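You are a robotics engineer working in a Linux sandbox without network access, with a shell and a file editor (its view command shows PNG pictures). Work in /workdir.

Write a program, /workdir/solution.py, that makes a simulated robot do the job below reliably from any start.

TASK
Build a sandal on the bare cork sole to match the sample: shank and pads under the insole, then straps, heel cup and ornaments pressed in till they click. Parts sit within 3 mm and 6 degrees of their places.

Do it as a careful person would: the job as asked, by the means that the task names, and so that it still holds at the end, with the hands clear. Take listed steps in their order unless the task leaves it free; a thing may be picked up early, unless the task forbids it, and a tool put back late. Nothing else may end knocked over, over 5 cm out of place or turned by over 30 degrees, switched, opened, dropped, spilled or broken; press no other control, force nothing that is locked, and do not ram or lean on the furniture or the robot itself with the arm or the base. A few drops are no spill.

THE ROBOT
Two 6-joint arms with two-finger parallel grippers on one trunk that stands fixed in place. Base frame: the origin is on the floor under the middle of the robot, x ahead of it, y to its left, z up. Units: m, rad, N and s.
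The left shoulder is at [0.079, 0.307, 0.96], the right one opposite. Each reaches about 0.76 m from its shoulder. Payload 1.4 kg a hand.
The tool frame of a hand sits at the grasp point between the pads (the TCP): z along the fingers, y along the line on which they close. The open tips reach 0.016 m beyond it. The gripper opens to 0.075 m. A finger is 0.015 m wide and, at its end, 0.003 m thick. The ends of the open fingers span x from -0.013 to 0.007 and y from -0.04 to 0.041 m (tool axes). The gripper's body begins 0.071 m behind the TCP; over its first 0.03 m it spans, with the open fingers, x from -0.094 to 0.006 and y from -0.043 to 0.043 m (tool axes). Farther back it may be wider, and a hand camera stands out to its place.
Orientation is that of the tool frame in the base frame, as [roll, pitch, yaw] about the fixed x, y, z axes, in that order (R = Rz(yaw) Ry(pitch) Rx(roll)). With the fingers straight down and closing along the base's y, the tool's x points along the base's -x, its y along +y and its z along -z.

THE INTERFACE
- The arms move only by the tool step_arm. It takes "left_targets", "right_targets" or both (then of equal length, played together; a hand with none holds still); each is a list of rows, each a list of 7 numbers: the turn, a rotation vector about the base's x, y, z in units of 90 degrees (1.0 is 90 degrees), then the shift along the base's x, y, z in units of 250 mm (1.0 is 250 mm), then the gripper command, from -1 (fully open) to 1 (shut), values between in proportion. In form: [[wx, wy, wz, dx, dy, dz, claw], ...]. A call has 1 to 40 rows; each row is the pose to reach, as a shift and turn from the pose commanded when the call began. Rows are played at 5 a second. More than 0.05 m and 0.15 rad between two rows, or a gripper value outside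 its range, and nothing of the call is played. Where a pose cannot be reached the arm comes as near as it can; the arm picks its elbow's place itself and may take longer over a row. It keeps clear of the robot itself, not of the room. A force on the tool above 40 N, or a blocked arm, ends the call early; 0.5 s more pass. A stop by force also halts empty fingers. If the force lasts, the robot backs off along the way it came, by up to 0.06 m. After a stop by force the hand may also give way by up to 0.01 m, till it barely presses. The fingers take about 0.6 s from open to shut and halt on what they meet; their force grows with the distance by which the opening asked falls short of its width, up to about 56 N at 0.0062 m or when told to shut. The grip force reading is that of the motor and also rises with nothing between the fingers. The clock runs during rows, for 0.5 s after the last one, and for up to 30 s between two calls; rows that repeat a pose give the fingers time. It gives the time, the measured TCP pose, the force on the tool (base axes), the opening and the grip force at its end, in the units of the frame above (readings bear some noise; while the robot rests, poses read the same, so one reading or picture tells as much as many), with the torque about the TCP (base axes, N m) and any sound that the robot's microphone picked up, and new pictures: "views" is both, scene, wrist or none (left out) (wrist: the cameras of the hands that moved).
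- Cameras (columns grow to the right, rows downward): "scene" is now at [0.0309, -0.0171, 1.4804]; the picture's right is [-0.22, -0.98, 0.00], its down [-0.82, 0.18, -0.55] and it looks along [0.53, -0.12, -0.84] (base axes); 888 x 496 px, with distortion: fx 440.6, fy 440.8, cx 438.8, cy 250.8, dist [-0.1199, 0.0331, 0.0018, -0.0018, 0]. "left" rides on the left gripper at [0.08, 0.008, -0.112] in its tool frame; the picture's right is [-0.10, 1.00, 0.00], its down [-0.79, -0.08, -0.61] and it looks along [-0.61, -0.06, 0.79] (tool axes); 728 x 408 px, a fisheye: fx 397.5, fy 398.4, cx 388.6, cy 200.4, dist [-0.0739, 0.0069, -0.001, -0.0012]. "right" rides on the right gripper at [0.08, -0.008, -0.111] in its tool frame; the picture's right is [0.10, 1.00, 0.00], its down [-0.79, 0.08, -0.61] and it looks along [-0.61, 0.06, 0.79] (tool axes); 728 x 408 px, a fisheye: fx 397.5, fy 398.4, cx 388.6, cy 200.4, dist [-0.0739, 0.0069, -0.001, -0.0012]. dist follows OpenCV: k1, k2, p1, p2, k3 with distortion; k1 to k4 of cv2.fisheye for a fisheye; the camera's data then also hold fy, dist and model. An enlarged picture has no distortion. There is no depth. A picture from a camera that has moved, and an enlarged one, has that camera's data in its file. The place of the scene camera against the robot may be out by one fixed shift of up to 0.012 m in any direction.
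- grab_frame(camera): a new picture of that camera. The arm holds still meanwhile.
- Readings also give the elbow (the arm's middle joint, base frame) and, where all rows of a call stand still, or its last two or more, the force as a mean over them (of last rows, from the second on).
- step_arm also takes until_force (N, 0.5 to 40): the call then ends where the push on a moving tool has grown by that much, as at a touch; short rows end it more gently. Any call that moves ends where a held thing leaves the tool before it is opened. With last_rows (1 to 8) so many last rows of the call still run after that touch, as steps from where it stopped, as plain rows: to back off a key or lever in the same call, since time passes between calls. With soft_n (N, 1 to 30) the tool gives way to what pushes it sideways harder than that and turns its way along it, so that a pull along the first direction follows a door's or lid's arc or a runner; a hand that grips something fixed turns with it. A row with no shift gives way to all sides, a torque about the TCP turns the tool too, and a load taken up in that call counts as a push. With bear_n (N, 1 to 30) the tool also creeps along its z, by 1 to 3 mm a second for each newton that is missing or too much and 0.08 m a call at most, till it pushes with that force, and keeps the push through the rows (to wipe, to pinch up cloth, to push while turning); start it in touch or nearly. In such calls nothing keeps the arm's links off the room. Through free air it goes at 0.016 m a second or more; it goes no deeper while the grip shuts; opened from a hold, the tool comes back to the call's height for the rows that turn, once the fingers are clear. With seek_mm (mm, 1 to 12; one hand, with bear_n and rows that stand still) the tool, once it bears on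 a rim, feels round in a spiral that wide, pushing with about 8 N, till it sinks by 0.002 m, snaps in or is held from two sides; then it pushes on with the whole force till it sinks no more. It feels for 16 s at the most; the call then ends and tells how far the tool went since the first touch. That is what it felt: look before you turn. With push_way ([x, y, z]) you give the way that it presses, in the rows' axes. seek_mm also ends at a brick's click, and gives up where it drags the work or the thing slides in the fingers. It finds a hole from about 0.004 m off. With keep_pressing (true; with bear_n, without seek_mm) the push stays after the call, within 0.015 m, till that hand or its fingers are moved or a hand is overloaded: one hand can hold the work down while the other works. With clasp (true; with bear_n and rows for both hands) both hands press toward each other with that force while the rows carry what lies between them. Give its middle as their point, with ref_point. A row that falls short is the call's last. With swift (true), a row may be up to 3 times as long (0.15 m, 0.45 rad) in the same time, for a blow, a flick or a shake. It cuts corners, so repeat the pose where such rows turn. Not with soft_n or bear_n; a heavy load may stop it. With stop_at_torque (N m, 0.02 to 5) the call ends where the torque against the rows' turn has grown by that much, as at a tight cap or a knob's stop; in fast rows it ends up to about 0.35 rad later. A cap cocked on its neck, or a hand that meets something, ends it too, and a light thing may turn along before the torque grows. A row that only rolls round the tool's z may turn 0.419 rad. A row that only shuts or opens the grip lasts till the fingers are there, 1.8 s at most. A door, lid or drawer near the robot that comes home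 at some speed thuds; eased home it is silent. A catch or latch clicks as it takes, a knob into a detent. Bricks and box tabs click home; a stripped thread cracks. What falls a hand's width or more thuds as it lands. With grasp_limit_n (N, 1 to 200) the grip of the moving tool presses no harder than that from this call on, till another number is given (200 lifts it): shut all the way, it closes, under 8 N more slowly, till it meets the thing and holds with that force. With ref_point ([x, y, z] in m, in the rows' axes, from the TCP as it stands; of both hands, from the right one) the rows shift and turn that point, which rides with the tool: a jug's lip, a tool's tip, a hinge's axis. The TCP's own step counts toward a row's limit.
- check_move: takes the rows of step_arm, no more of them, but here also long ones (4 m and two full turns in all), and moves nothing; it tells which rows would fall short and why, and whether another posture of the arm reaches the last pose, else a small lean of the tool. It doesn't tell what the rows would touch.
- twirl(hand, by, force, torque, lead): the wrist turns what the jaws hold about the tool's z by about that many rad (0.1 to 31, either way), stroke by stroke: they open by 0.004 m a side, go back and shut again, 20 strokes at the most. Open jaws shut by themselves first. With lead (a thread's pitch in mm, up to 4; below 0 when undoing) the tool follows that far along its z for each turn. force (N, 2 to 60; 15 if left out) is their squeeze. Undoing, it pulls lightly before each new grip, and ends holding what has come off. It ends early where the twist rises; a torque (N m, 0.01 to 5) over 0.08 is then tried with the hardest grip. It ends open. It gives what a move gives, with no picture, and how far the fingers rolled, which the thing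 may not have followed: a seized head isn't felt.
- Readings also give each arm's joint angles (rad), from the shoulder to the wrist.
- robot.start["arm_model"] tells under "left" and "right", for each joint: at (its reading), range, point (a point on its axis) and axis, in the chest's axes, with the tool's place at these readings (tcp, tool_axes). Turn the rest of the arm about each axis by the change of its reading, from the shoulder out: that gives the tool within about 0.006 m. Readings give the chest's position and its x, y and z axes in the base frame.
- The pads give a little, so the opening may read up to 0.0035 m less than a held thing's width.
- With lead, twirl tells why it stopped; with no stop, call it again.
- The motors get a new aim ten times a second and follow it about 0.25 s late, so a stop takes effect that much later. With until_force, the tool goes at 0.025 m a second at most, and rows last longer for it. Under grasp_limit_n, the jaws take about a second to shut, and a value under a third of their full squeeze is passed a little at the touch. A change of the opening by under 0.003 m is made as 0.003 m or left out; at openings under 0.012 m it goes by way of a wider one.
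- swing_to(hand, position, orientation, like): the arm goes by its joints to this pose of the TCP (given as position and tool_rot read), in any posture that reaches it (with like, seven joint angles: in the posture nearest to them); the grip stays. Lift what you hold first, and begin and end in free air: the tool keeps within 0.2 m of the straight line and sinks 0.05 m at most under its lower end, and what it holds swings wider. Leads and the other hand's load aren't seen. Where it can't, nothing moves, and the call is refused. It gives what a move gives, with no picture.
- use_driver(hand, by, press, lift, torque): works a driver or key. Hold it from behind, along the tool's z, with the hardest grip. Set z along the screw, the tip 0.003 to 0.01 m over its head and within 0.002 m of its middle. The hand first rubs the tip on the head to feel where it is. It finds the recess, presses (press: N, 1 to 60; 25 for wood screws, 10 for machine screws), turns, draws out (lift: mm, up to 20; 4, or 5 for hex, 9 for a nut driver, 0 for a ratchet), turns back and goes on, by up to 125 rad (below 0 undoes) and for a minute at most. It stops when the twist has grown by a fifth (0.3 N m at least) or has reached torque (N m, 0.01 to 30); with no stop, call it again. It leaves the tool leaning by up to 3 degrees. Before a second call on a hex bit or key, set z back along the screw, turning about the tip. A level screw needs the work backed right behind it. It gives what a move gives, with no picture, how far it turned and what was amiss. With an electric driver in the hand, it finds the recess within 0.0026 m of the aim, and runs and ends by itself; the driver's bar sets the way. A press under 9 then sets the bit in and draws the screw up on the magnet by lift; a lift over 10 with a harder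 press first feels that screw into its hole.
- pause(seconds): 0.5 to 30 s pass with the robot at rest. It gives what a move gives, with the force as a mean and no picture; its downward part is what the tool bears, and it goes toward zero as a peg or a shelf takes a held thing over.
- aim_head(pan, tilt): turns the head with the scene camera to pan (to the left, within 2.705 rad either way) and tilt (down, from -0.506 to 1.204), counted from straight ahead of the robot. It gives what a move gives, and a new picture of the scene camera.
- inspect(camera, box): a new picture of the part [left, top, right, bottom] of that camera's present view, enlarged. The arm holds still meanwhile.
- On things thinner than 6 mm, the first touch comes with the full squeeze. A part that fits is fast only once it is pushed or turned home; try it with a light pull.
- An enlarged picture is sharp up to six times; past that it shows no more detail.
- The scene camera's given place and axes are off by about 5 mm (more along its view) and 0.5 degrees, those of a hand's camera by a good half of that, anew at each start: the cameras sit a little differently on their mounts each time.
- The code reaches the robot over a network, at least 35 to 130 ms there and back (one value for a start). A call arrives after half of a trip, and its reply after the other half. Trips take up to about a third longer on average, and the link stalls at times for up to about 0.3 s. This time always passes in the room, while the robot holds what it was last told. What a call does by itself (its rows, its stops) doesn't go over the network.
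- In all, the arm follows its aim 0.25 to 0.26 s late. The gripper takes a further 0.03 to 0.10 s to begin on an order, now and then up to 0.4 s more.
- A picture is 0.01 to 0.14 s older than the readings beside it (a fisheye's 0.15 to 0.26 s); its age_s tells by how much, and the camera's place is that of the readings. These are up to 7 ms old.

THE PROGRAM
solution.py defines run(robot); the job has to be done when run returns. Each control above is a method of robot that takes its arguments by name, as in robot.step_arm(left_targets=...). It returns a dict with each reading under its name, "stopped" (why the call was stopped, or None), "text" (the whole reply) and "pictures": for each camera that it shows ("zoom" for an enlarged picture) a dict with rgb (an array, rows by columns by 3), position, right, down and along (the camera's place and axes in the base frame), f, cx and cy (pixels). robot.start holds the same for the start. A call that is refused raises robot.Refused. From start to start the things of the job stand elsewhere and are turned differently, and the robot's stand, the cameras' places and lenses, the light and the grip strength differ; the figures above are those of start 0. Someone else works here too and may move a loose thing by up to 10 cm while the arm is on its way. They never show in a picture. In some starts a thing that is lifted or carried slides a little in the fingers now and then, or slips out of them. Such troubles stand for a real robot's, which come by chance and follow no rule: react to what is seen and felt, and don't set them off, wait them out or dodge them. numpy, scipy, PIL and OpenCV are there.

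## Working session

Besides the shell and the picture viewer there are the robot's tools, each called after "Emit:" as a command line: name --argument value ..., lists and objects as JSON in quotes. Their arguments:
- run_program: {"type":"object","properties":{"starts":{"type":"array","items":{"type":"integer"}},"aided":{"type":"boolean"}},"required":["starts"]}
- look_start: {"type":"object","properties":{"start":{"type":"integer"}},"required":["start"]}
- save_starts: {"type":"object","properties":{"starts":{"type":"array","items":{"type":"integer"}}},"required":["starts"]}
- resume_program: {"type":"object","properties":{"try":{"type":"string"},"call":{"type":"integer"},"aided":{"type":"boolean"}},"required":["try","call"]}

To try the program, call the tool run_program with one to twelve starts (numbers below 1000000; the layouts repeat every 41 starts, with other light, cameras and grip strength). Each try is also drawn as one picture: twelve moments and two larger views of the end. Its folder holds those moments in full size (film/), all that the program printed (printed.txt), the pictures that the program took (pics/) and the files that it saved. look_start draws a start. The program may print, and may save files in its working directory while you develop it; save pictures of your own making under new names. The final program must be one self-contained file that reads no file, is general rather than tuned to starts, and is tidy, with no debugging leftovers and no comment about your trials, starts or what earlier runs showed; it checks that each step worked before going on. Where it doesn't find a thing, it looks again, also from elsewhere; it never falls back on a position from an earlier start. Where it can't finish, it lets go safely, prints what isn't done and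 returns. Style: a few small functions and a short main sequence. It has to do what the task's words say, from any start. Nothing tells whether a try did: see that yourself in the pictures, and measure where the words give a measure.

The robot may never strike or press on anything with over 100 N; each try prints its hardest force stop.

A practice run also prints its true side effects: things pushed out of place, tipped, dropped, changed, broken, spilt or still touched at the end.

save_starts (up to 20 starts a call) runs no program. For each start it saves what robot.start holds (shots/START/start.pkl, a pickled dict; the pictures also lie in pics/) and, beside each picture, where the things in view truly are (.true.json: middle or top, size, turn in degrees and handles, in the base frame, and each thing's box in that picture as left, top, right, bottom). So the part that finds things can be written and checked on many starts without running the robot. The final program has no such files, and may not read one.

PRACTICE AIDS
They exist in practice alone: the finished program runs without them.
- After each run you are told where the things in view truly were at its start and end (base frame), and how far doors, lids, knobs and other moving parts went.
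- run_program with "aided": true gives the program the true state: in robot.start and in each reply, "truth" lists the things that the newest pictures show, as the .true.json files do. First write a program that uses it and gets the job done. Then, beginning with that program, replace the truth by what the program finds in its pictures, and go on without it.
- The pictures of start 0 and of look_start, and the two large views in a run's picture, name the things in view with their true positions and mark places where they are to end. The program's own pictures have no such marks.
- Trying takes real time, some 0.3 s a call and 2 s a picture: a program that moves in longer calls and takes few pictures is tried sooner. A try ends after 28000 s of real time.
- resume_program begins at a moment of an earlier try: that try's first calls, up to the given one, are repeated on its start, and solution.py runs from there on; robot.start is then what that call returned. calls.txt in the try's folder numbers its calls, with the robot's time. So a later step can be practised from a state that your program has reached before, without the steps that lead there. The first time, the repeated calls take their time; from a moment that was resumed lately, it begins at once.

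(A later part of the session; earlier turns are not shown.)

View /workdir/runs/087_start30/film.png

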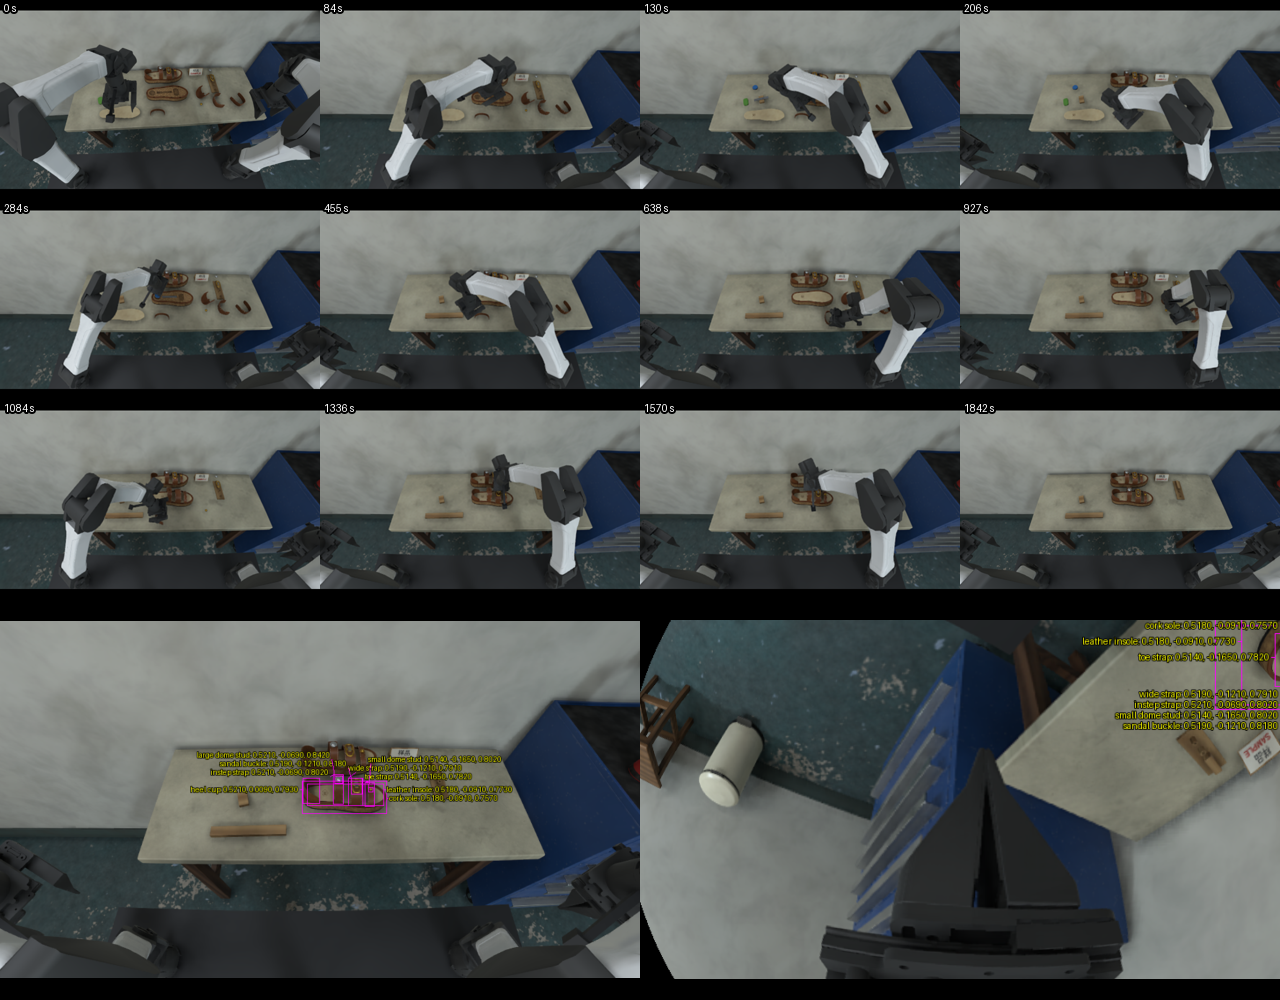

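View /workdir/runs/087_start31/film.png

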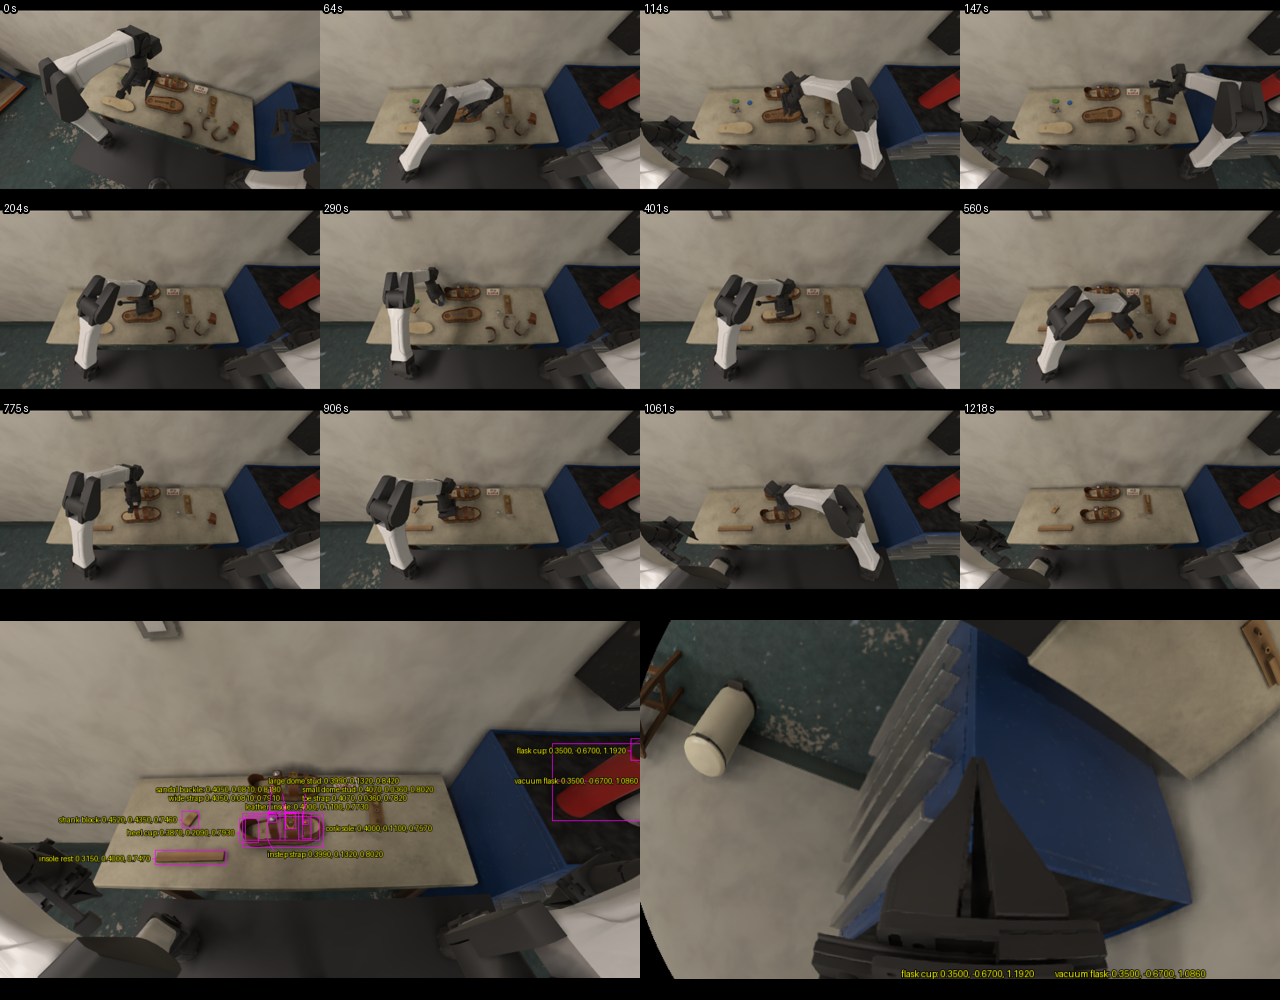

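```bash
cd /workdir; ls runs/087_start30; ls runs/087_start30/pics | wc -l; ls runs/087_start30/film; head -c 1500 runs/087_start30/calls.txt; cat runs/087_start30/printed.txt
```

```text
calls.txt
film
film.png
pics
printed.txt
solution.py
490
00_0s.png
01_84s.png
02_130s.png
03_206s.png
04_284s.png
05_455s.png
06_638s.png
07_927s.png
08_1084s.png
09_1336s.png
10_1570s.png
11_1842s.png
1 0.8 s swing_to
2 1.6 s swing_to
3 6.3 s step_arm
4 7.6 s step_arm
5 10.8 s step_arm
6 12.0 s aim_head
7 12.1 s inspect
8 12.2 s inspect
9 12.4 s inspect
10 12.5 s inspect
11 12.7 s inspect
12 12.8 s inspect
13 13.0 s inspect
14 13.1 s inspect
15 13.2 s inspect
16 42.8 s step_arm
17 45.0 s step_arm
18 45.2 s inspect
19 50.5 s step_arm
20 52.0 s step_arm
21 52.1 s inspect
22 57.6 s step_arm
23 60.9 s step_arm
24 61.0 s inspect
25 66.5 s step_arm
26 69.5 s step_arm
27 69.7 s inspect
28 75.2 s step_arm
29 77.8 s step_arm
30 78.0 s inspect
31 83.6 s step_arm
32 85.0 s step_arm
33 85.2 s inspect
34 91.4 s step_arm
35 93.5 s step_arm
36 98.4 s step_arm
37 99.4 s step_arm
38 99.5 s inspect
39 105.2 s step_arm
40 108.8 s step_arm
41 109.0 s inspect
42 114.6 s step_arm
43 117.5 s step_arm
44 117.6 s inspect
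45 123.2 s step_arm
46 125.4 s step_arm
47 125.5 s inspect
48 130.5 s step_arm
49 130.7 s inspect
50 134.5 s step_arm
51 134.7 s inspect
52 140.4 s step_arm
53 141.6 s aim_head
54 141.8 s inspect
55 141.9 s inspect
56 142.0 s inspect
57 142.2 s inspect
58 142.3 s inspect
59 142.4 s inspect
60 142.6 s inspect
61 142.7 s inspect
62 142.9 s inspect
63 153.2 s step_arm
64 154.5 s step_arm
65 154.6 s inspect
66 157.5 s step_arm
67 157.6 s inspect
68 159.6 s step_arm
69 161.8 s step_arm
70 164.0 s step_arm
71 165.7 s step_arm
72 166.9 s step_arm
73 168.6 s step_arm
74 170.0 s step_arm
75 171.4 s step_arm
76 172.9 s step_arm
77 174.5 s step_arm
78 176.5 s step_arm
79 176.7 s inspect
80 1toe strap: the toe strap is not where it was
toe strap: it slipped out of the fingers
heel cup: it slipped out of the fingers
large stud: no hand can get at the large stud
large stud: no hand can get at the large stud
large stud: no hand can get at the large stud
```

```bash
cd /workdir; cat mont.py | head -30; ls runs/087_start30/pics | grep png | sed -n 30,110p | tr '\n' ' '; echo; ls runs/087_start31/pics | grep png | sed -n 30,110p | tr '\n' ' '
```

```text
import sys, numpy as np
from PIL import Image, ImageDraw
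def mont(files,out,cols=2,scale=1.0,labels=None):
    ims=[Image.open(f).convert('RGB') if isinstance(f,str) else Image.fromarray(f) for f in files]
    ims=[i.resize((int(i.width*scale),int(i.height*scale)),Image.LANCZOS) for i in ims]
    w=max(i.width for i in ims);h=max(i.height for i in ims)
    rows=(len(ims)+cols-1)//cols
    M=Image.new('RGB',(w*cols,h*rows))
    d=ImageDraw.Draw(M)
    for k,i in enumerate(ims):
        M.paste(i,((k%cols)*w,(k//cols)*h))
        lab=labels[k] if labels else (files[k][-40:] if isinstance(files[k],str) else str(k))
        d.text(((k%cols)*w+3,(k//cols)*h+3),lab,fill=(255,255,0))
    M.save(out)
if __name__=='__main__':
    mont(sys.argv[4:],sys.argv[1],int(sys.argv[2]),float(sys.argv[3]))
071_zoom.png 072_zoom.png 073_zoom.png 074_zoom.png 075_zoom.png 076_zoom.png 080_zoom.png 082_zoom.png 096_zoom.png 099_zoom.png 110_zoom.png 112_zoom.png 122_zoom.png 126_zoom.png 128_zoom.png 130_zoom.png 133_zoom.png 137_zoom.png 143_zoom.png 145_zoom.png 155_zoom.png 158_zoom.png 160_zoom.png 162_zoom.png 164_zoom.png 168_zoom.png 171_zoom.png 173_zoom.png 183_zoom.png 185_zoom.png 195_zoom.png 197_zoom.png 208_zoom.png 210_zoom.png 212_zoom.png 214_zoom.png 217_zoom.png 219_zoom.png 223_zoom.png 225_zoom.png 228_zoom.png 237_zoom.png 240_zoom.png 242_zoom.png 244_zoom.png 246_zoom.png 248_zoom.png 250_zoom.png 254_zoom.png 257_zoom.png 259_zoom.png 263_zoom.png 265_zoom.png 272_zoom.png 274_zoom.png 278_zoom.png 280_zoom.png 287_zoom.png 291_zoom.png 297_zoom.png 299_zoom.png 301_zoom.png 306_zoom.png 318_zoom.png 324_zoom.png 326_zoom.png 330_zoom.png 332_zoom.png 342_zoom.png 344_zoom.png 349_zoom.png 353_zoom.png 362_zoom.png 364_zoom.png 370_zoom.png 373_zoom.png 375_zoom.png 377_zoom.png 379_zoom.png 381_zoom.png 384_zoom.png 
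066_zoom.png 067_zoom.png 068_zoom.png 069_zoom.png 070_zoom.png 071_zoom.png 074_zoom.png 078_zoom.png 080_zoom.png 091_zoom.png 095_zoom.png 097_zoom.png 099_zoom.png 103_zoom.png 105_zoom.png 107_zoom.png 109_zoom.png 112_zoom.png 114_zoom.png 116_zoom.png 118_zoom.png 122_zoom.png 124_zoom.png 126_zoom.png 128_zoom.png 132_zoom.png 134_zoom.png 136_zoom.png 138_zoom.png 140_zoom.png 142_zoom.png 145_zoom.png 149_zoom.png 153_zoom.png 155_zoom.png 158_zoom.png 161_zoom.png 163_zoom.png 174_zoom.png 176_zoom.png 179_zoom.png 181_zoom.png 185_zoom.png 187_zoom.png 190_zoom.png 201_zoom.png 204_zoom.png 206_zoom.png 208_zoom.png 210_zoom.png 215_zoom.png 217_zoom.png 219_zoom.png 229_zoom.png 231_zoom.png 234_zoom.png 236_zoom.png 238_zoom.png 240_zoom.png 242_zoom.png 246_zoom.png 249_zoom.png 251_zoom.png 255_zoom.png 258_zoom.png 265_zoom.png 267_zoom.png 271_zoom.png 273_zoom.png 276_zoom.png 278_zoom.png 281_zoom.png 295_zoom.png 297_zoom.png 302_zoom.png 306_zoom.png 315_zoom.png 317_zoom.png 322_zoom.png 324_zoom.png 326_zoom.png 
```

```bash
cd /workdir; p=runs/087_start30/pics; python3 mont.py /tmp/m30.png 4 0.35 $p/{210,214,217,219,223,225,228,237}_zoom.png; p=runs/087_start31/pics; python3 mont.py /tmp/m31.png 4 0.35 $p/{185,187,190,204,210,215,217,219}_zoom.png; python3 mont.py /tmp/m.png 1 1 /tmp/m30.png /tmp/m31.png
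```

```text
(no output)
```

View /tmp/m.png

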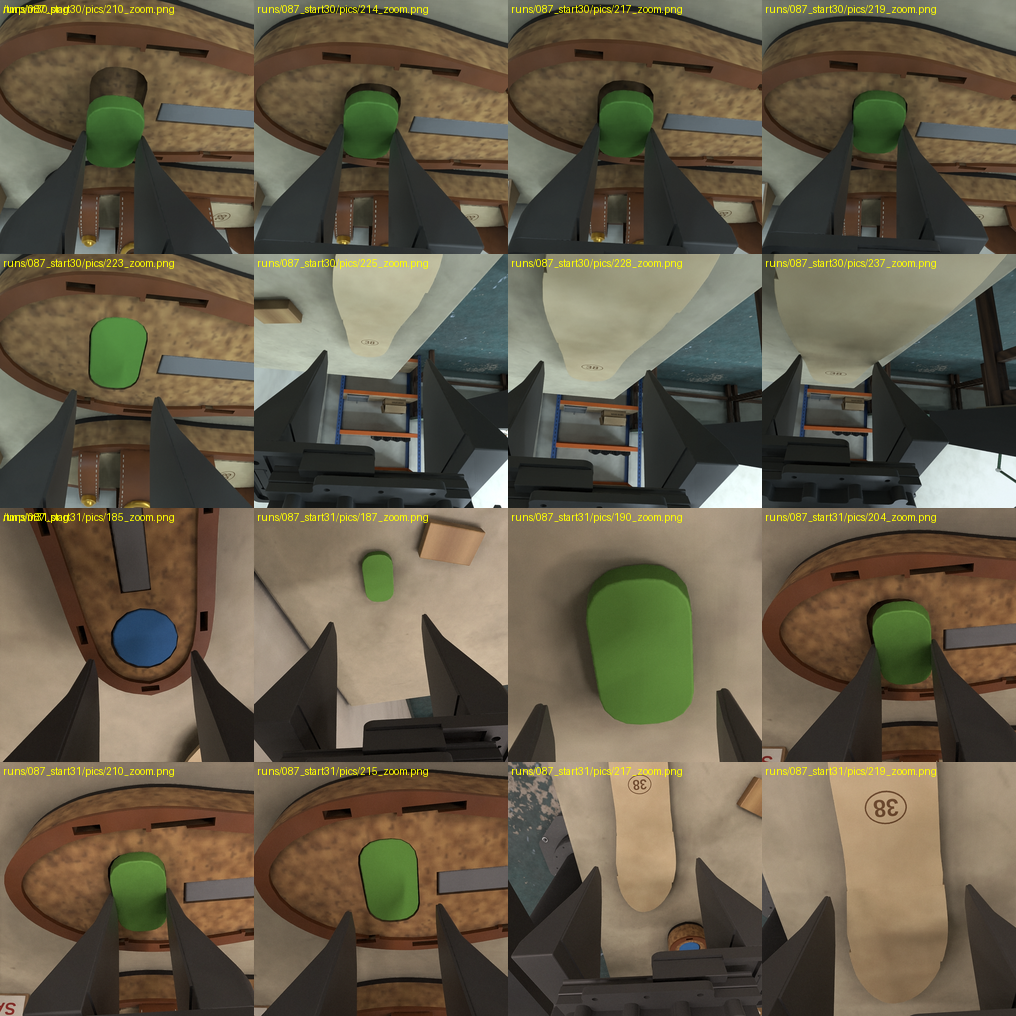

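```bash
cd /workdir; p=runs/087_start30/pics; python3 mont.py /tmp/m.png 4 0.35 $p/{164,168,171,173}_zoom.png; cat src/90_main*; cat src/60_plan*
```

```text
# ---------------------------------------------------------------- the job

def locate(bench, name, last=None, tries=0, overall=True):
    """Finds a thing: close to where it was last, then from the head, then all over the table with the hands' cameras."""
    grid = [np.r_[bench.table[0] + (x, y), TABLE_Z] for y in np.linspace(0.14, 1.06, 6) for x in (0.1, 0.3)]
    hint = bench.poses.get(SUPPORTS.get(name, ("stand",))[0], np.eye(4)) if last is None else last
    near = np.r_[np.clip(hint[:2, 3], bench.table[0] + 0.05, bench.table[1] - 0.05), TABLE_Z]
    closer = [functools.partial(scan, bench, near, slant + 0.01 * tries) for slant in (0, 0.2, 0.4) if last is not None]
    grid.sort(key=lambda spot: np.linalg.norm(spot - near))
    wider = [functools.partial(scan, bench, spot, 0.01 * tries) for spot in grid]
    for look in closer[:1] + [functools.partial(survey, bench)] * overall + closer[1:] + wider:
        if name not in bench.poses:
            look()
    if name not in bench.poses:
        raise Missing(f"the {name} is nowhere to be seen")


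def recover(bench, name, T, within, slack):
    """Coaxes an inlay that was seen at T into its hollow, if it is no farther than this from there; tells whether it did."""
    seat_pose = bench.poses["sole"] @ SEATS[name]
    twin = min(twins_of(name), key=lambda twin: np.linalg.norm(gap(T, seat_pose @ twin)))
    if name not in INLAYS or unseated(name, T, seat_pose @ twin) > within:
        return False
    hand, bench.poses[name] = min(bench.hands, key=lambda hand: np.linalg.norm(hand.base - T[:3, 3])), T
    hand.opening, tool = 0, fingertip_at(bench, hand, name, top_of(name, T), 0)
    bench.travel(hand, hand.inverse(raised(tool, 0.025))[0])
    coax(bench, hand, name, T, twin, slack)
    return True


def attempt(bench, name, last, tries):
    """One try at a part that was last seen in this pose against the sole."""
    if "sole" in bench.strayed:
        survey(bench)
        bench.strayed.remove("sole")
    last = None if last is None else bench.poses["sole"] @ last
    if tries % 2 and last is not None and recover(bench, name, last, 0.02, 0.2 * (tries - 1) * MM):
        return
    locate(bench, name, last, tries, overall=tries % 3 != 2)
    if not (tries and recover(bench, name, bench.poses[name], 0.008 if name == "insole" else 0.003, 0.2 * tries * MM)):
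        install(bench, name)


def build(bench, name):
    """Installs one part, and starts on it afresh after any mishap."""
    last, before = None, len(bench.rig.clicks)
    for hand in bench.hands:
        hand.tried, hand.failed = [], []
    for tries in range(14):
        try:
            return attempt(bench, name, last, tries)
        except MISHAPS as trouble:
            print(f"{name}: {trouble}")
            trace("TROUBLE", trouble)
            if isinstance(trouble, Missing) and tries > 3:
                break
        clicked = name not in INLAYS and bench.rig.clicked(before)
        for hand in bench.hands:
            hand.tried, hand.failed = [], [*hand.failed, *hand.tried]
            if hand.held:
                empty(bench, hand, clicked)
        if clicked:
            return
        last = inv(bench.poses["sole"]) @ bench.poses.pop(name) if name in bench.poses else last
        bench.strayed.add(name)
    raise Trouble(f"the {name} could not be fitted")


def secure(bench):
    """Presses the ornaments, and their straps with them, once more if a part was heard to come loose."""
    for name, hand in itertools.product(CARRIERS, bench.hands):
        if sum(bench.rig.clicks) < len(UPPERS) + len(CARRIERS):
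            with contextlib.suppress(Trouble):
                press_home(bench, hand, name)
    if sum(bench.rig.clicks) < len(UPPERS) + len(CARRIERS):
        print("A part came loose again and could not be pressed home.")


def prepare(bench):
    """Learns where the table and all things are, and where the hands truly are."""
    for hand in bench.hands:
        hand.synchronise()
    survey(bench)
    locate(bench, "sole")
    calibrate(bench)
    for name in wanted(bench):
        with contextlib.suppress(Trouble):
            locate(bench, name, overall=False)


def run(robot):
    bench = Bench(robot)
    try:
        prepare(bench)
        for name in SEATS:
            build(bench, name)
            bench.built += (name,)
            bench.poses.pop(name, None)
            trace("built", name)
        secure(bench)
    except MISHAPS as trouble:
        print(f"Stopped: {trouble}. Not fitted: {', '.join(loose(bench))}.")
    for hand in bench.hands:
        with contextlib.suppress(*MISHAPS):
            bench.park(hand)


# ---------------------------------------------------------------- planning

LEANS, STANDOFF = range(-50, 51, 10), 0.035
STOP_TILTS = {**dict.fromkeys(UPPERS, (0, 90)), **{name: TILTS[name][1:2] for name in STUDS}}
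HALF_TURNS = {"heel cup": (120,), "buckle": (74, 180), **dict.fromkeys(STUDS, (90,))}
SIGHT_LINE = np.linspace((80, 0, -112), (45, 0, -35), 4) * MM


@functools.lru_cache(maxsize=80)
def hand_balls(opening):
    """Balls (x, y, z, radius) that stand for the gripper, in the tool frame."""
    depths = np.r_[16:-24:-4, -24:-63:-9.5]
    front, back, inner, outer = (np.interp(-depths, -np.array(FINGER_RINGS)[:, 0], v) for v in np.array(FINGER_RINGS).T[1:])
    edges = [(front, outer), (back, np.minimum(outer, inner + 3)), ((front + back) / 2, outer / 2 + 1)]
    balls = [np.c_[x, side * (opening / 2 + y), depths, (16 - depths) / 20] for x, y in edges for side in (-1, 1)]
    balls.append(np.c_[tips(opening) / MM, np.zeros(4)])
    balls.append([(-92, side * (opening / 2 + y), -54, 2) for side in (-1, 1) for y in (4, 16, 28)])
    balls.append([(x, y, -75, 12) for x in (-88, -44, 0) for y in np.linspace(-1, 1, 5) * max(35, opening / 2 + 15)])
    balls.append([(85, 0, -115, 27), (45, 0, -115, 24), (-44, 0, -115, 38), (-44, 0, -155, 38)])
    return np.concatenate(balls) * MM


class Room:
    """Distances to the things on the table, to the wall, to the furniture beside the table and to the robot's body."""
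    CELL, LAYERS = 0.002, 80

    def __init__(self, table, things):
        self.table, self.corner = table, np.r_[table[0] - 0.04, TABLE_Z]
        heights = np.zeros(((TABLE_SIZE + 0.08) / self.CELL).astype(int))
        for solid, T in things:
            points = (apply(T, solid.skin[0]) - self.corner) / self.CELL
            cells = np.clip(np.rint(points[:, :2]).astype(int), 0, np.array(heights.shape) - 1)
            np.maximum.at(heights, tuple(cells.T), points[:, 2] - 1)
        layers = [np.full(heights.shape, 0.06, np.float32)]
        for k in range(self.LAYERS):
            across = (cv2.distanceTransform((heights <= k).astype(np.uint8), cv2.DIST_L2, 3) - 0.5) * self.CELL
            layers.append(np.minimum(across, layers[-1] + 0.8 * self.CELL))
        self.field = np.stack(layers[1:], -1)

    def distances(self, points):
        """From the things, from the surroundings and from the table's top."""
        x, y, z = np.moveaxis(points, -1, 0)
        cells = np.clip(np.rint((points - self.corner) / self.CELL).astype(int), 0, np.array(self.field.shape) - 1)
        things = self.field[tuple(np.moveaxis(cells, -1, 0))] + np.maximum(z - TABLE_Z - self.LAYERS * self.CELL, 0)
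        inside = np.minimum(y - self.table[0, 1], self.table[1, 1] - y)
        beside = np.minimum(np.max([inside + 0.045, z - 0.99, 0.12 - x], 0),
                            np.max([inside + 0.11, z - 1.25, self.table[0, 0] + 0.07 - x], 0))
        plate = np.hypot(np.maximum(x - 0.16, 0), np.maximum(np.abs(z - 0.826) - 0.032, 0)) - 0.002
        trunk = np.maximum(x - 0.105, z - 0.96)
        return np.array([things, np.min([beside, self.table[1, 0] - x, plate, trunk], 0), z - TABLE_Z])

    def distance(self, points):
        return self.distances(points)[:2].min(0)

    def clearances(self, arm, joints, balls):
        """The least of each of those distances for an arm in these postures."""
        T, points, axes = arm.chain(joints)
        links = np.stack([points[:, 2], points[:, 2:4].mean(1), points[:, 3], points[:, 4] + 0.062 * axes[:, 4],
                          points[:, 4] - 0.04 * axes[:, 4]], 1)
        centres = np.concatenate([apply(T, balls[:, :3]), links], 1).astype(np.float32)
        return (self.distances(centres) - np.r_[balls[:, 3], 0.055, 0.05, 0.05, 0.04, 0.04]).min(-1)

    def clearance(self, arm, joints, balls):
        """Least distance of an arm from everything but the table, and its least height over that."""
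        things, around, height = self.clearances(arm, joints, balls)
        return np.minimum(things, around), height


class Grasp:
    """A way to hold a part: the tool's pose in the part's frame, and the width between the fingers (mm)."""

    def __init__(self, name, flip, centre, axis, lean, ahead=-UP, spare=5, floor=None, wall=False, pinch=None, cost=0.0,
                 final=True):
        self.cost, self.final, self.width = cost, final, np.inf
        for _ in range(4 if wall else 1):
            y = unit(np.array(axis, float))
            z = Rotation.from_rotvec(y * np.radians(lean)).apply(unit(ahead - y * (y @ ahead)))
            R = np.c_[np.cross(y, z) * flip, y * flip, z]
            self.T = pose(R, (np.array(centre) - 13 * z) * MM)
            if floor is not None:
                self.T[2, 3] += floor * MM - apply(self.T, tips(0))[:, 2].min()
            held = self.between(name, 20 if wall else 80)
            if len(held) < 12:
                return
            if wall:
                normal = R @ np.linalg.svd(held - held.mean(0), full_matrices=False)[2][2]
                axis = normal * np.sign(normal @ y)
        low, high = held[:, 1].min(), held[:, 1].max()
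        if pinch is not None:
            off = abs(apply(self.T, held[held[:, 1] > high - 0.3] * MM)[:, 1].mean() / MM - pinch)
            if off > 2:
                return
        self.T, self.away = self.T @ shift(0, (low + high) / 2 * MM, 0), unit(-z - 2 * ahead) @ R
        if held[:, 2].min() > -50 and (high - low < 8.5 or not wall):
            self.width, self.opening = high - low, round(min(OPEN, high - low + 2 * spare))

    def entries(self, askew):
        """Poses of the tool in which to shut the fingers: a thin part turns into line when it is pinched askew."""
        angles = np.array([-0.42, -0.21, 0.21, 0.42]) * min(1, 10 / self.width)
        turns = np.r_[turn(0, angles), turn(2, angles)] if askew else np.eye(3)[None]
        return self.T @ shift(0, 0, 0.013) @ pose(turns) @ shift(0, 0, -0.013)

    def between(self, name, reach):
        """Points of the part (mm, tool frame) that lie in the fingers' way."""
        x, y, z = points = apply(inv(self.T), SOLIDS[name].skin[0]).T / MM
        rings = np.array(FINGER_RINGS)
        back, outer = (np.interp(-z, -rings[:, 0], rings[:, k]) for k in (2, 4))
        return points.T[(z < 17) & (x < 7.5) & (x > np.minimum(back, -7.5)) & (np.abs(y) < reach / 2 + outer)]


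def strap_grasps(name):
    """From above by the edges; by the wall while it lies on an edge; and by a leg, aslant, to stand it up."""
    (line, normals), edge = arch_of(name), SLOTS[name][3] / 2 + 3
    yield from (dict(centre=(0, 0, line[:, 1].max() - 5), axis=(0, 1, 0), lean=lean, spare=4) for lean in LEANS)
    legs = [(0, z, slant) for z in (11, 13, 17, 24, 32) for slant in (-45, 43, 47, 51, 53) if z < 0.5 * line[:, 1].max()]
    walls = [(i, line[i, 1], slant) for i in np.linspace(1, len(line) // 2, 5).astype(int) for slant in range(-45, 46, 15)]
    for (i, z, slant), side in itertools.product(legs + walls, (1, -1)):
        yield dict(centre=(line[i, 0], side * (edge - (edge / 2 - 3 if slant > 30 else 9)), z), lean=side * slant, wall=True,
                   axis=(normals[i, 0], 0, normals[i, 1]), ahead=np.array([0, -side, 0]), spare=6, final=False)


def cup_grasps(_):
    """Across both sides, where a press bears on all tabs alike; across the front, to stand it up; or by the rim."""
    for y, lean in itertools.product((11, 14, 17, 20), LEANS):
        yield dict(centre=(0, y, 38), axis=(1, 0, 0), lean=lean, pinch=CUP_MIDDLE)
    for lean in range(-180, 46, 15):
        yield dict(centre=(0, 35, 24), axis=(1, 0, 0), lean=lean, final=False)
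    wall = curve(mirrored(CUP_WALL), 29)
    for i, lean in itertools.product((2, 5, 8, 11, 14, 17, 20, 23, 26), range(-75, 76, 15)):
        yield dict(centre=wall[i] - 8 * UP, axis=(*normals_of(wall)[i], 0), lean=lean, spare=4, wall=True, cost=2,
                   final=7 < i < 21)


def round_grasps(name):
    """With the lowest corner of the pads at the middle; and from all sides, for a stud that has fallen over."""
    for lean in range(0, 56, 5):
        c, s = np.cos(np.radians(lean)), np.sin(np.radians(lean))
        aside = 7.7 * c - 4.2 * s - np.interp(lean, (0, 15, 30, 55), (7.7, 3.7, 1.8, -1))
        yield dict(centre=(0, aside, 0), axis=(1, 0, 0), lean=lean, floor=5.3 if name in STUDS else 3.3)
    for lean, corner in itertools.product(range(0, 181, 15) if name in STUDS else (), (-5.3, 5.3)):
        centre = turn(0, np.radians(lean)) @ (0, corner, 1.5) + 8 * UP
        yield dict(centre=centre, axis=(1, 0, 0), lean=lean, cost=0.5, final=False)


def flat_grasps(name):
    """Square to the part's sides; or askew, where there is no other way to reach it."""
    centre, floor, axes = {"shank": ((0, 0, 0), 1.5, (0,)), "forefoot pad": ((0, 0, 0), 3.3, (90, 0, 35, -35)),
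                           "insole": ((-2, -18, 0), -4.5, (1.7,)), "buckle": ((0, 0, 0), 2.4, (90, 0, 65, -65))}[name]
    for (rank, yaw), lean in itertools.product(enumerate(axes), (-57, *LEANS, 57)):
        yield dict(centre=centre, axis=turn(2, np.radians(yaw))[:, 0], lean=lean, cost=1.5 * rank, final=rank < 2,
                   floor=0.3 if name == "buckle" and rank else floor)
    if name == "shank":
        for y, slope, lean in itertools.product((-27, 27), (-30, -20, -10, 10, 20, 30), (-25, 0, 25)):
            yield dict(centre=(0, y, 1), axis=turn(1, np.radians(slope))[:, 0], lean=lean, cost=abs(slope) / 10, final=False)
    elif name == "buckle":
        for lean, corner in itertools.product((*range(-180, 180, 15), -130, 130), (-4, 0, 4)):
            centre = turn(0, np.radians(lean)) @ (0, corner, 1.5) + UP
            yield dict(centre=centre, axis=(1, 0, 0), lean=lean, cost=2, final=False)
    elif name == "insole":
        for lean in (-40, -30, *range(-20, 21, 5), 30, 40):
            yield dict(centre=centre, axis=(1, 0.03, 0), lean=lean, floor=0.6, cost=2 + abs(lean) / 5)
        for slope, lean in itertools.product((-12, -6, 6, 12), (-20, 0, 20)):
            yield dict(centre=(-2, -18, -abs(slope) / 2), axis=(1, 0.03, np.radians(slope)), lean=lean, cost=3, final=False)


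@functools.cache
def grasps_of(name):
    kinds = {**dict.fromkeys(ARCHES, strap_grasps), **dict.fromkeys(ROUND, round_grasps), "heel cup": cup_grasps}
    grasps = [Grasp(name, flip, **way) for way in kinds.get(name, flat_grasps)(name) for flip in (1, -1)]
    return [grasp for grasp in grasps if grasp.width < OPEN - 4]


def grazing(tools, least):
    """By how much the camera's view of the fingers is less steep than this."""
    return np.maximum(least - tools[..., 2, :3] @ unit(SIGHT_LINE[0]), 0)


def seating_cost(name, grasp):
    """Cost of seeing the part and its seat from a low angle; infinite for a grasp that cannot seat it."""
    return grazing(grasp.T, 0.6) * (30 if name == "insole" else 10) if grasp.final else np.inf


def posture_costs(arm, room, tools, opening):
    """Cost of bringing the tool to each of these poses; infinite where that cannot be done."""
    costs, can = np.full(len(tools), np.inf), np.flatnonzero(tools[:, 2, 2] < -0.5)
    joints, play = arm.inverse(tools[can])
    can, joints, play = (v[play > 0.06] for v in (can, joints, play))
    hover, hover_play = arm.inverse(backed(tools[can], STANDOFF + 0.005))
    play = np.min([play, hover_play, arm.inverse(raised(tools[can], 0.02))[1]], 0)
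    can, joints, hover, play = (v[play > 0.04] for v in (can, joints, hover, play))
    if len(can):
        balls = hand_balls(opening)
        free, height = room.clearance(arm, joints, balls)
        free = np.minimum(free, room.clearance(arm, hover, balls[balls[:, 2] < -0.05])[0])
        cramped = 0.006 / np.maximum(free, 2e-4) - 5000 * np.minimum(free, 0) + 0.001 / np.maximum(height, 1e-4)
        strained = 4 * (1 + tools[can, 2, 2]) + 0.08 / play + np.interp(joints[:, 2], (0.5, 0.8, 1.1, 1.4), (9, 3, 0.8, 0))
        blinkered = 3 * np.clip(1 - room.distance(apply(tools[can], SIGHT_LINE)).min(1) / 0.035, 0, 1)
        costs[can] = np.where((free > -0.004) & (height > 0.0005), cramped + strained + blinkered, np.inf)
    return costs


def laid_down(name, poses, grip, opening):
    """Resting poses of a held part, leant and lifted just enough for the hand to clear the table, and what that costs."""
    _, first, kind = np.unique(poses[:, 2].round(4) + 0.0, axis=0, return_index=True, return_inverse=True)
    leans, balls = np.radians([0, -3, 3, -6, 6, -9, 9]), hand_balls(opening)
    turns = grip @ pose(turn(1, leans)) @ inv(grip)
    ways = poses[first, None] @ turns
    bottom = apply(ways, SOLIDS[name].points)[..., 2].min(-1)
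    drop = np.maximum(bottom + 0.0015 - (apply(ways @ grip, balls[:, :3])[..., 2] - balls[:, 3]).min(-1), 0)
    tipsy = np.abs(25 * leans + 800 * leans ** 3 * (name in ARCHES))
    costs = np.where(drop < 0.015, tipsy + 0.7 * drop / MM, np.inf)
    best = (kind.ravel(), costs.argmin(1)[kind.ravel()])
    return pose(p=np.outer((TABLE_Z - bottom + drop)[best], UP)) @ poses @ turns[best[1]], costs[best]


def grasp_costs(arms, room, name, poses):
    """Costs by arm, grasp and pose of the part."""
    return np.array([[g.cost + posture_costs(arm, room, poses @ g.T, g.opening) for g in grasps_of(name)] for arm in arms])


def stop_costs(arms, room, name, poses):
    """Costs of putting the part down, and of taking it up, by arm, grasp and resting pose."""
    costs = np.full((2, len(arms), len(grasps_of(name)), len(poses)), np.inf, np.float32)
    for (a, arm), (g, grasp) in itertools.product(enumerate(arms), enumerate(grasps_of(name))):
        laid, awkward = laid_down(name, poses, grasp.T, grasp.opening)
        can = np.isfinite(awkward)
        costs[:, a, g, can] = grasp.cost + awkward[can] + posture_costs(arm, room, laid[can] @ grasp.T, grasp.opening)
        costs[1, a, g] += np.where(awkward > 0.65, np.inf, 12 * grazing(laid @ grasp.T, 0.4))
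    return costs


def free_places(name, room, tilts):
    """Resting poses on free spots of the table, for a part to be put down and taken anew."""
    (x0, y0), (x1, y1) = room.table
    spots = np.array([(x, y, TABLE_Z) for x in np.arange(max(x0 + 0.06, 0.26), min(x1 - 0.07, 0.58), 0.01)
                      for y in np.arange(max(y0 + 0.12, -0.5), min(y1 - 0.12, 0.5), 0.01)])
    free = room.distance(spots) - min(SOLIDS[name].radius, 0.042)
    merit, chosen = np.where(free > 0.008, np.minimum(free, 0.04), 0), []
    while merit.max() > 0 and len(chosen) < 36:
        chosen.append(spots[merit.argmax()])
        merit[np.linalg.norm(spots - chosen[-1], axis=1) < 0.055] = 0
    poses = [lying(name, tilt, x, y, yaw) for x, y, _ in chosen for tilt in tilts for yaw in yaws_of(name, tilt, 20)]
    poses = np.reshape(poses, (-1, 4, 4))
    points = apply(poses, few(SOLIDS[name].skin[0]))
    on_table = ((points[..., :2] > room.table[0]) & (points[..., :2] < room.table[1])).all((1, 2))
    return poses[on_table & (room.distance(points).min(1) > 0.008)]


class Plan:
    """What the rest of a part's way to its seat costs, by arm and grasp, directly or by way of stops on the table."""

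    def __init__(self, arms, name, T, seat_pose, room):
        self.arms, self.name, self.room, self.twins = arms, name, room, twins_of(name)
        self.half_turns = HALF_TURNS.get(name, ()) if T[2, 2] < -0.3 else ()
        self.stops = self.onward = None
        self.seats = shift(0, 0, 0.012 if name in INLAYS else 0.005) @ seat_pose @ self.twins
        self.ahead = 2 * grasp_costs(arms, room, name, self.seats).min(2) + [seating_cost(name, g) for g in grasps_of(name)]

    def consider_stops(self):
        """Works out in which poses the part can be put down, and the cost from each onward."""
        if self.stops is None:
            places = free_places(self.name, self.room, STOP_TILTS.get(self.name, (0,)) + self.half_turns)
            twins = self.twins[::12 if self.name in STUDS else 2 if self.name in ROUND else 1]
            self.stops = (places[:, None] @ twins).reshape(-1, 4, 4)
            down, up = stop_costs(self.arms, self.room, self.name, self.stops)
            if self.half_turns:
                rests = np.array([settled(self.name, T) @ twins for T in places]).reshape(-1, 4, 4)
                up = stop_costs(self.arms, self.room, self.name, rests)[1]
            for _ in range(3):
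                onward = (up + self.ahead[..., None]).min((0, 1)).reshape(-1, len(twins)).min(1)
                self.onward = 6 + np.repeat(onward, len(twins))
                self.ahead = np.minimum(self.ahead, (down + self.onward).min(2, initial=np.inf))

    def options(self, T, room, habit, askew):
        """The best of the ways to take the part at T: its whole cost, its own share of that, arm, grasp and tool pose."""
        grasps, rest = grasps_of(self.name), (afloat if perched(self.name, T) else settled)(self.name, T)
        tools = np.array([(rest @ self.twins[:, None] @ grasp.entries(askew)).reshape(-1, 4, 4) for grasp in grasps])
        openings = [min(OPEN, grasp.opening + 8 * askew) for grasp in grasps]
        own = np.array([[grasp.cost + posture_costs(arm, room, *way) for grasp, *way in zip(grasps, tools, openings)]
                        for arm in self.arms]) + 12 * grazing(tools, 0.4) + 4 * askew
        if (own + self.ahead[..., None]).min() > 10.5:
            self.consider_stops()
        tools = T @ inv(rest) @ tools
        costs = own + self.ahead[..., None]
        for cost, arm in zip(costs, self.arms):
            hovers = arm.inverse(backed(tools, STANDOFF))[0]
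            cost += habit * np.minimum(np.abs(hovers - arm.joints).max(-1), 0.6)
            cost += sum(4 * np.exp(-10 * np.square(hovers - joints).sum(-1)) for joints in arm.failed)
        a, g, k = np.unravel_index(costs.argmin(), costs.shape)
        grasp = copy.copy(grasps[g])
        grasp.opening = openings[g]
        return costs[a, g, k], own[a, g, k], self.arms[a], grasp, tools[g, k]

    def choose(self, T, room, habit):
        """The best arm, grasp and tool pose for the part at T: by habit near the present posture, unlike failed ones."""
        best = self.options(T, room, habit, False)
        if best[1] > 12 or np.isinf(best[0]):
            best = min(best, self.options(T, room, habit, True), key=lambda option: option[0])
        if np.isinf(best[0]):
            raise Trouble(f"no hand can get at the {self.name}")
        return best[2:]

    def goal(self, arm, grasp, grip):
        """Where to take the part, given the tool's true pose in its frame, and whether that is the seat."""
        opening = grasp.opening
        direct = 2 * posture_costs(arm, self.room, self.seats @ grip, opening) + seating_cost(self.name, grasp)
        if direct.min() > 9:
            self.consider_stops()
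            poses, awkward = laid_down(self.name, self.stops, grip, opening)
            away = np.abs(arm.inverse(poses @ grip)[0] - arm.joints).max(-1)
            costs = posture_costs(arm, self.room, poses @ grip, opening) + awkward + self.onward + 0.3 * away
            if costs.min(initial=np.inf) < direct.min():
                return poses[costs.argmin()], False
        if np.isinf(direct.min()):
            raise Trouble(f"there is no place for the {self.name}")
        return self.seats[direct.argmin()], True


def route(hand, goal, room, load=None):
    """Corners of a short, clear way to these joint positions. A load (points in the tool frame) stays over the table."""
    def lifts(joints):
        raised = [hand.inverse(shift(0, 0, h) @ hand.forward(joints)) for h in (0.03, 0.06, 0.1, 0.15)]
        return [joints] + [u for u, play in raised if play > 0.04]

    def drawn_in(joints, part):
        return joints + part * (TUCKED - joints) * [0, 1, 1, 1, 1, 0]

    start, best = hand.joints, (np.inf, None)
    balls = hand_balls(round(max(hand.width, hand.opening)))
    balls = balls if load is None else np.r_[balls, np.c_[load, np.zeros(len(load))]]
    for a, b, part in itertools.product(lifts(start), lifts(goal), (0, 0.25, 0.55, 1)):
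        corners = np.array([start, a, drawn_in(a, part), drawn_in(b, part), b, goal])
        run = np.r_[0, np.cumsum(np.abs(np.diff(corners, axis=0)) @ [0.4, 0.4, 0.3, 0.2, 0.2, 0.08])]
        if run[-1] < best[0]:
            at = np.linspace(0, run[-1], int(run[-1] / 0.015) + 2)
            path = np.stack([np.interp(at, run, joint) for joint in corners.T], 1)
            free = room.clearances(hand, path, balls).T
            ends = np.minimum(free[0], free[-1])
            margins = np.minimum((0.035, 0.025, 0.025), ends + (1, 0.01, 1))
            touches = (free < np.minimum(ends, 0.002) - 0.001).sum(0)
            cost = run[-1] + 800 * (np.maximum(margins - free, 0) ** 2).sum() + touches @ (10, 20, 10)
            if load is not None:
                cost += 2 * np.maximum(room.table[0] + 0.04 - hand.forward(path)[:, :2, 3], 0).sum()
            if cost < best[0]:
                best = cost, list(corners[1:][np.diff(run) > 1e-6]) or [goal]
    if best[0] > 20:
        raise Trouble("there is no clear way")
    return best[1]


def viewpoints(hand, room, point, near, far, height, aside=0.12):
    """Joint positions, at least so high over the table, at which the hand's camera sees this point above the fingers."""
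    middle, spread = np.array([0, 0.4, 1.5, 0.7, 0, 0]), np.array([1.4, 0.8, 1.0, 0.75, 0.6, 1.8])
    joints = middle + spread * np.random.default_rng(0).uniform(-1, 1, (120000, 6))
    local = apply(inv(hand.forward(joints) @ hand.mount), np.array([point]))[:, 0]
    distance = np.linalg.norm(local, axis=1)
    joints = joints[(unit(local) @ unit(np.array([0, -0.17, 1])) > np.cos(aside)) & (distance > near) & (distance < far)]
    free, above = room.clearance(hand, joints, hand_balls(OPEN))
    tools = hand.forward(joints)
    return joints[(free > 0.04) & (above > height) & (tools[:, 2, 2] < -0.6) & ((tools @ hand.mount)[:, 2, 2] < -0.6)]
```

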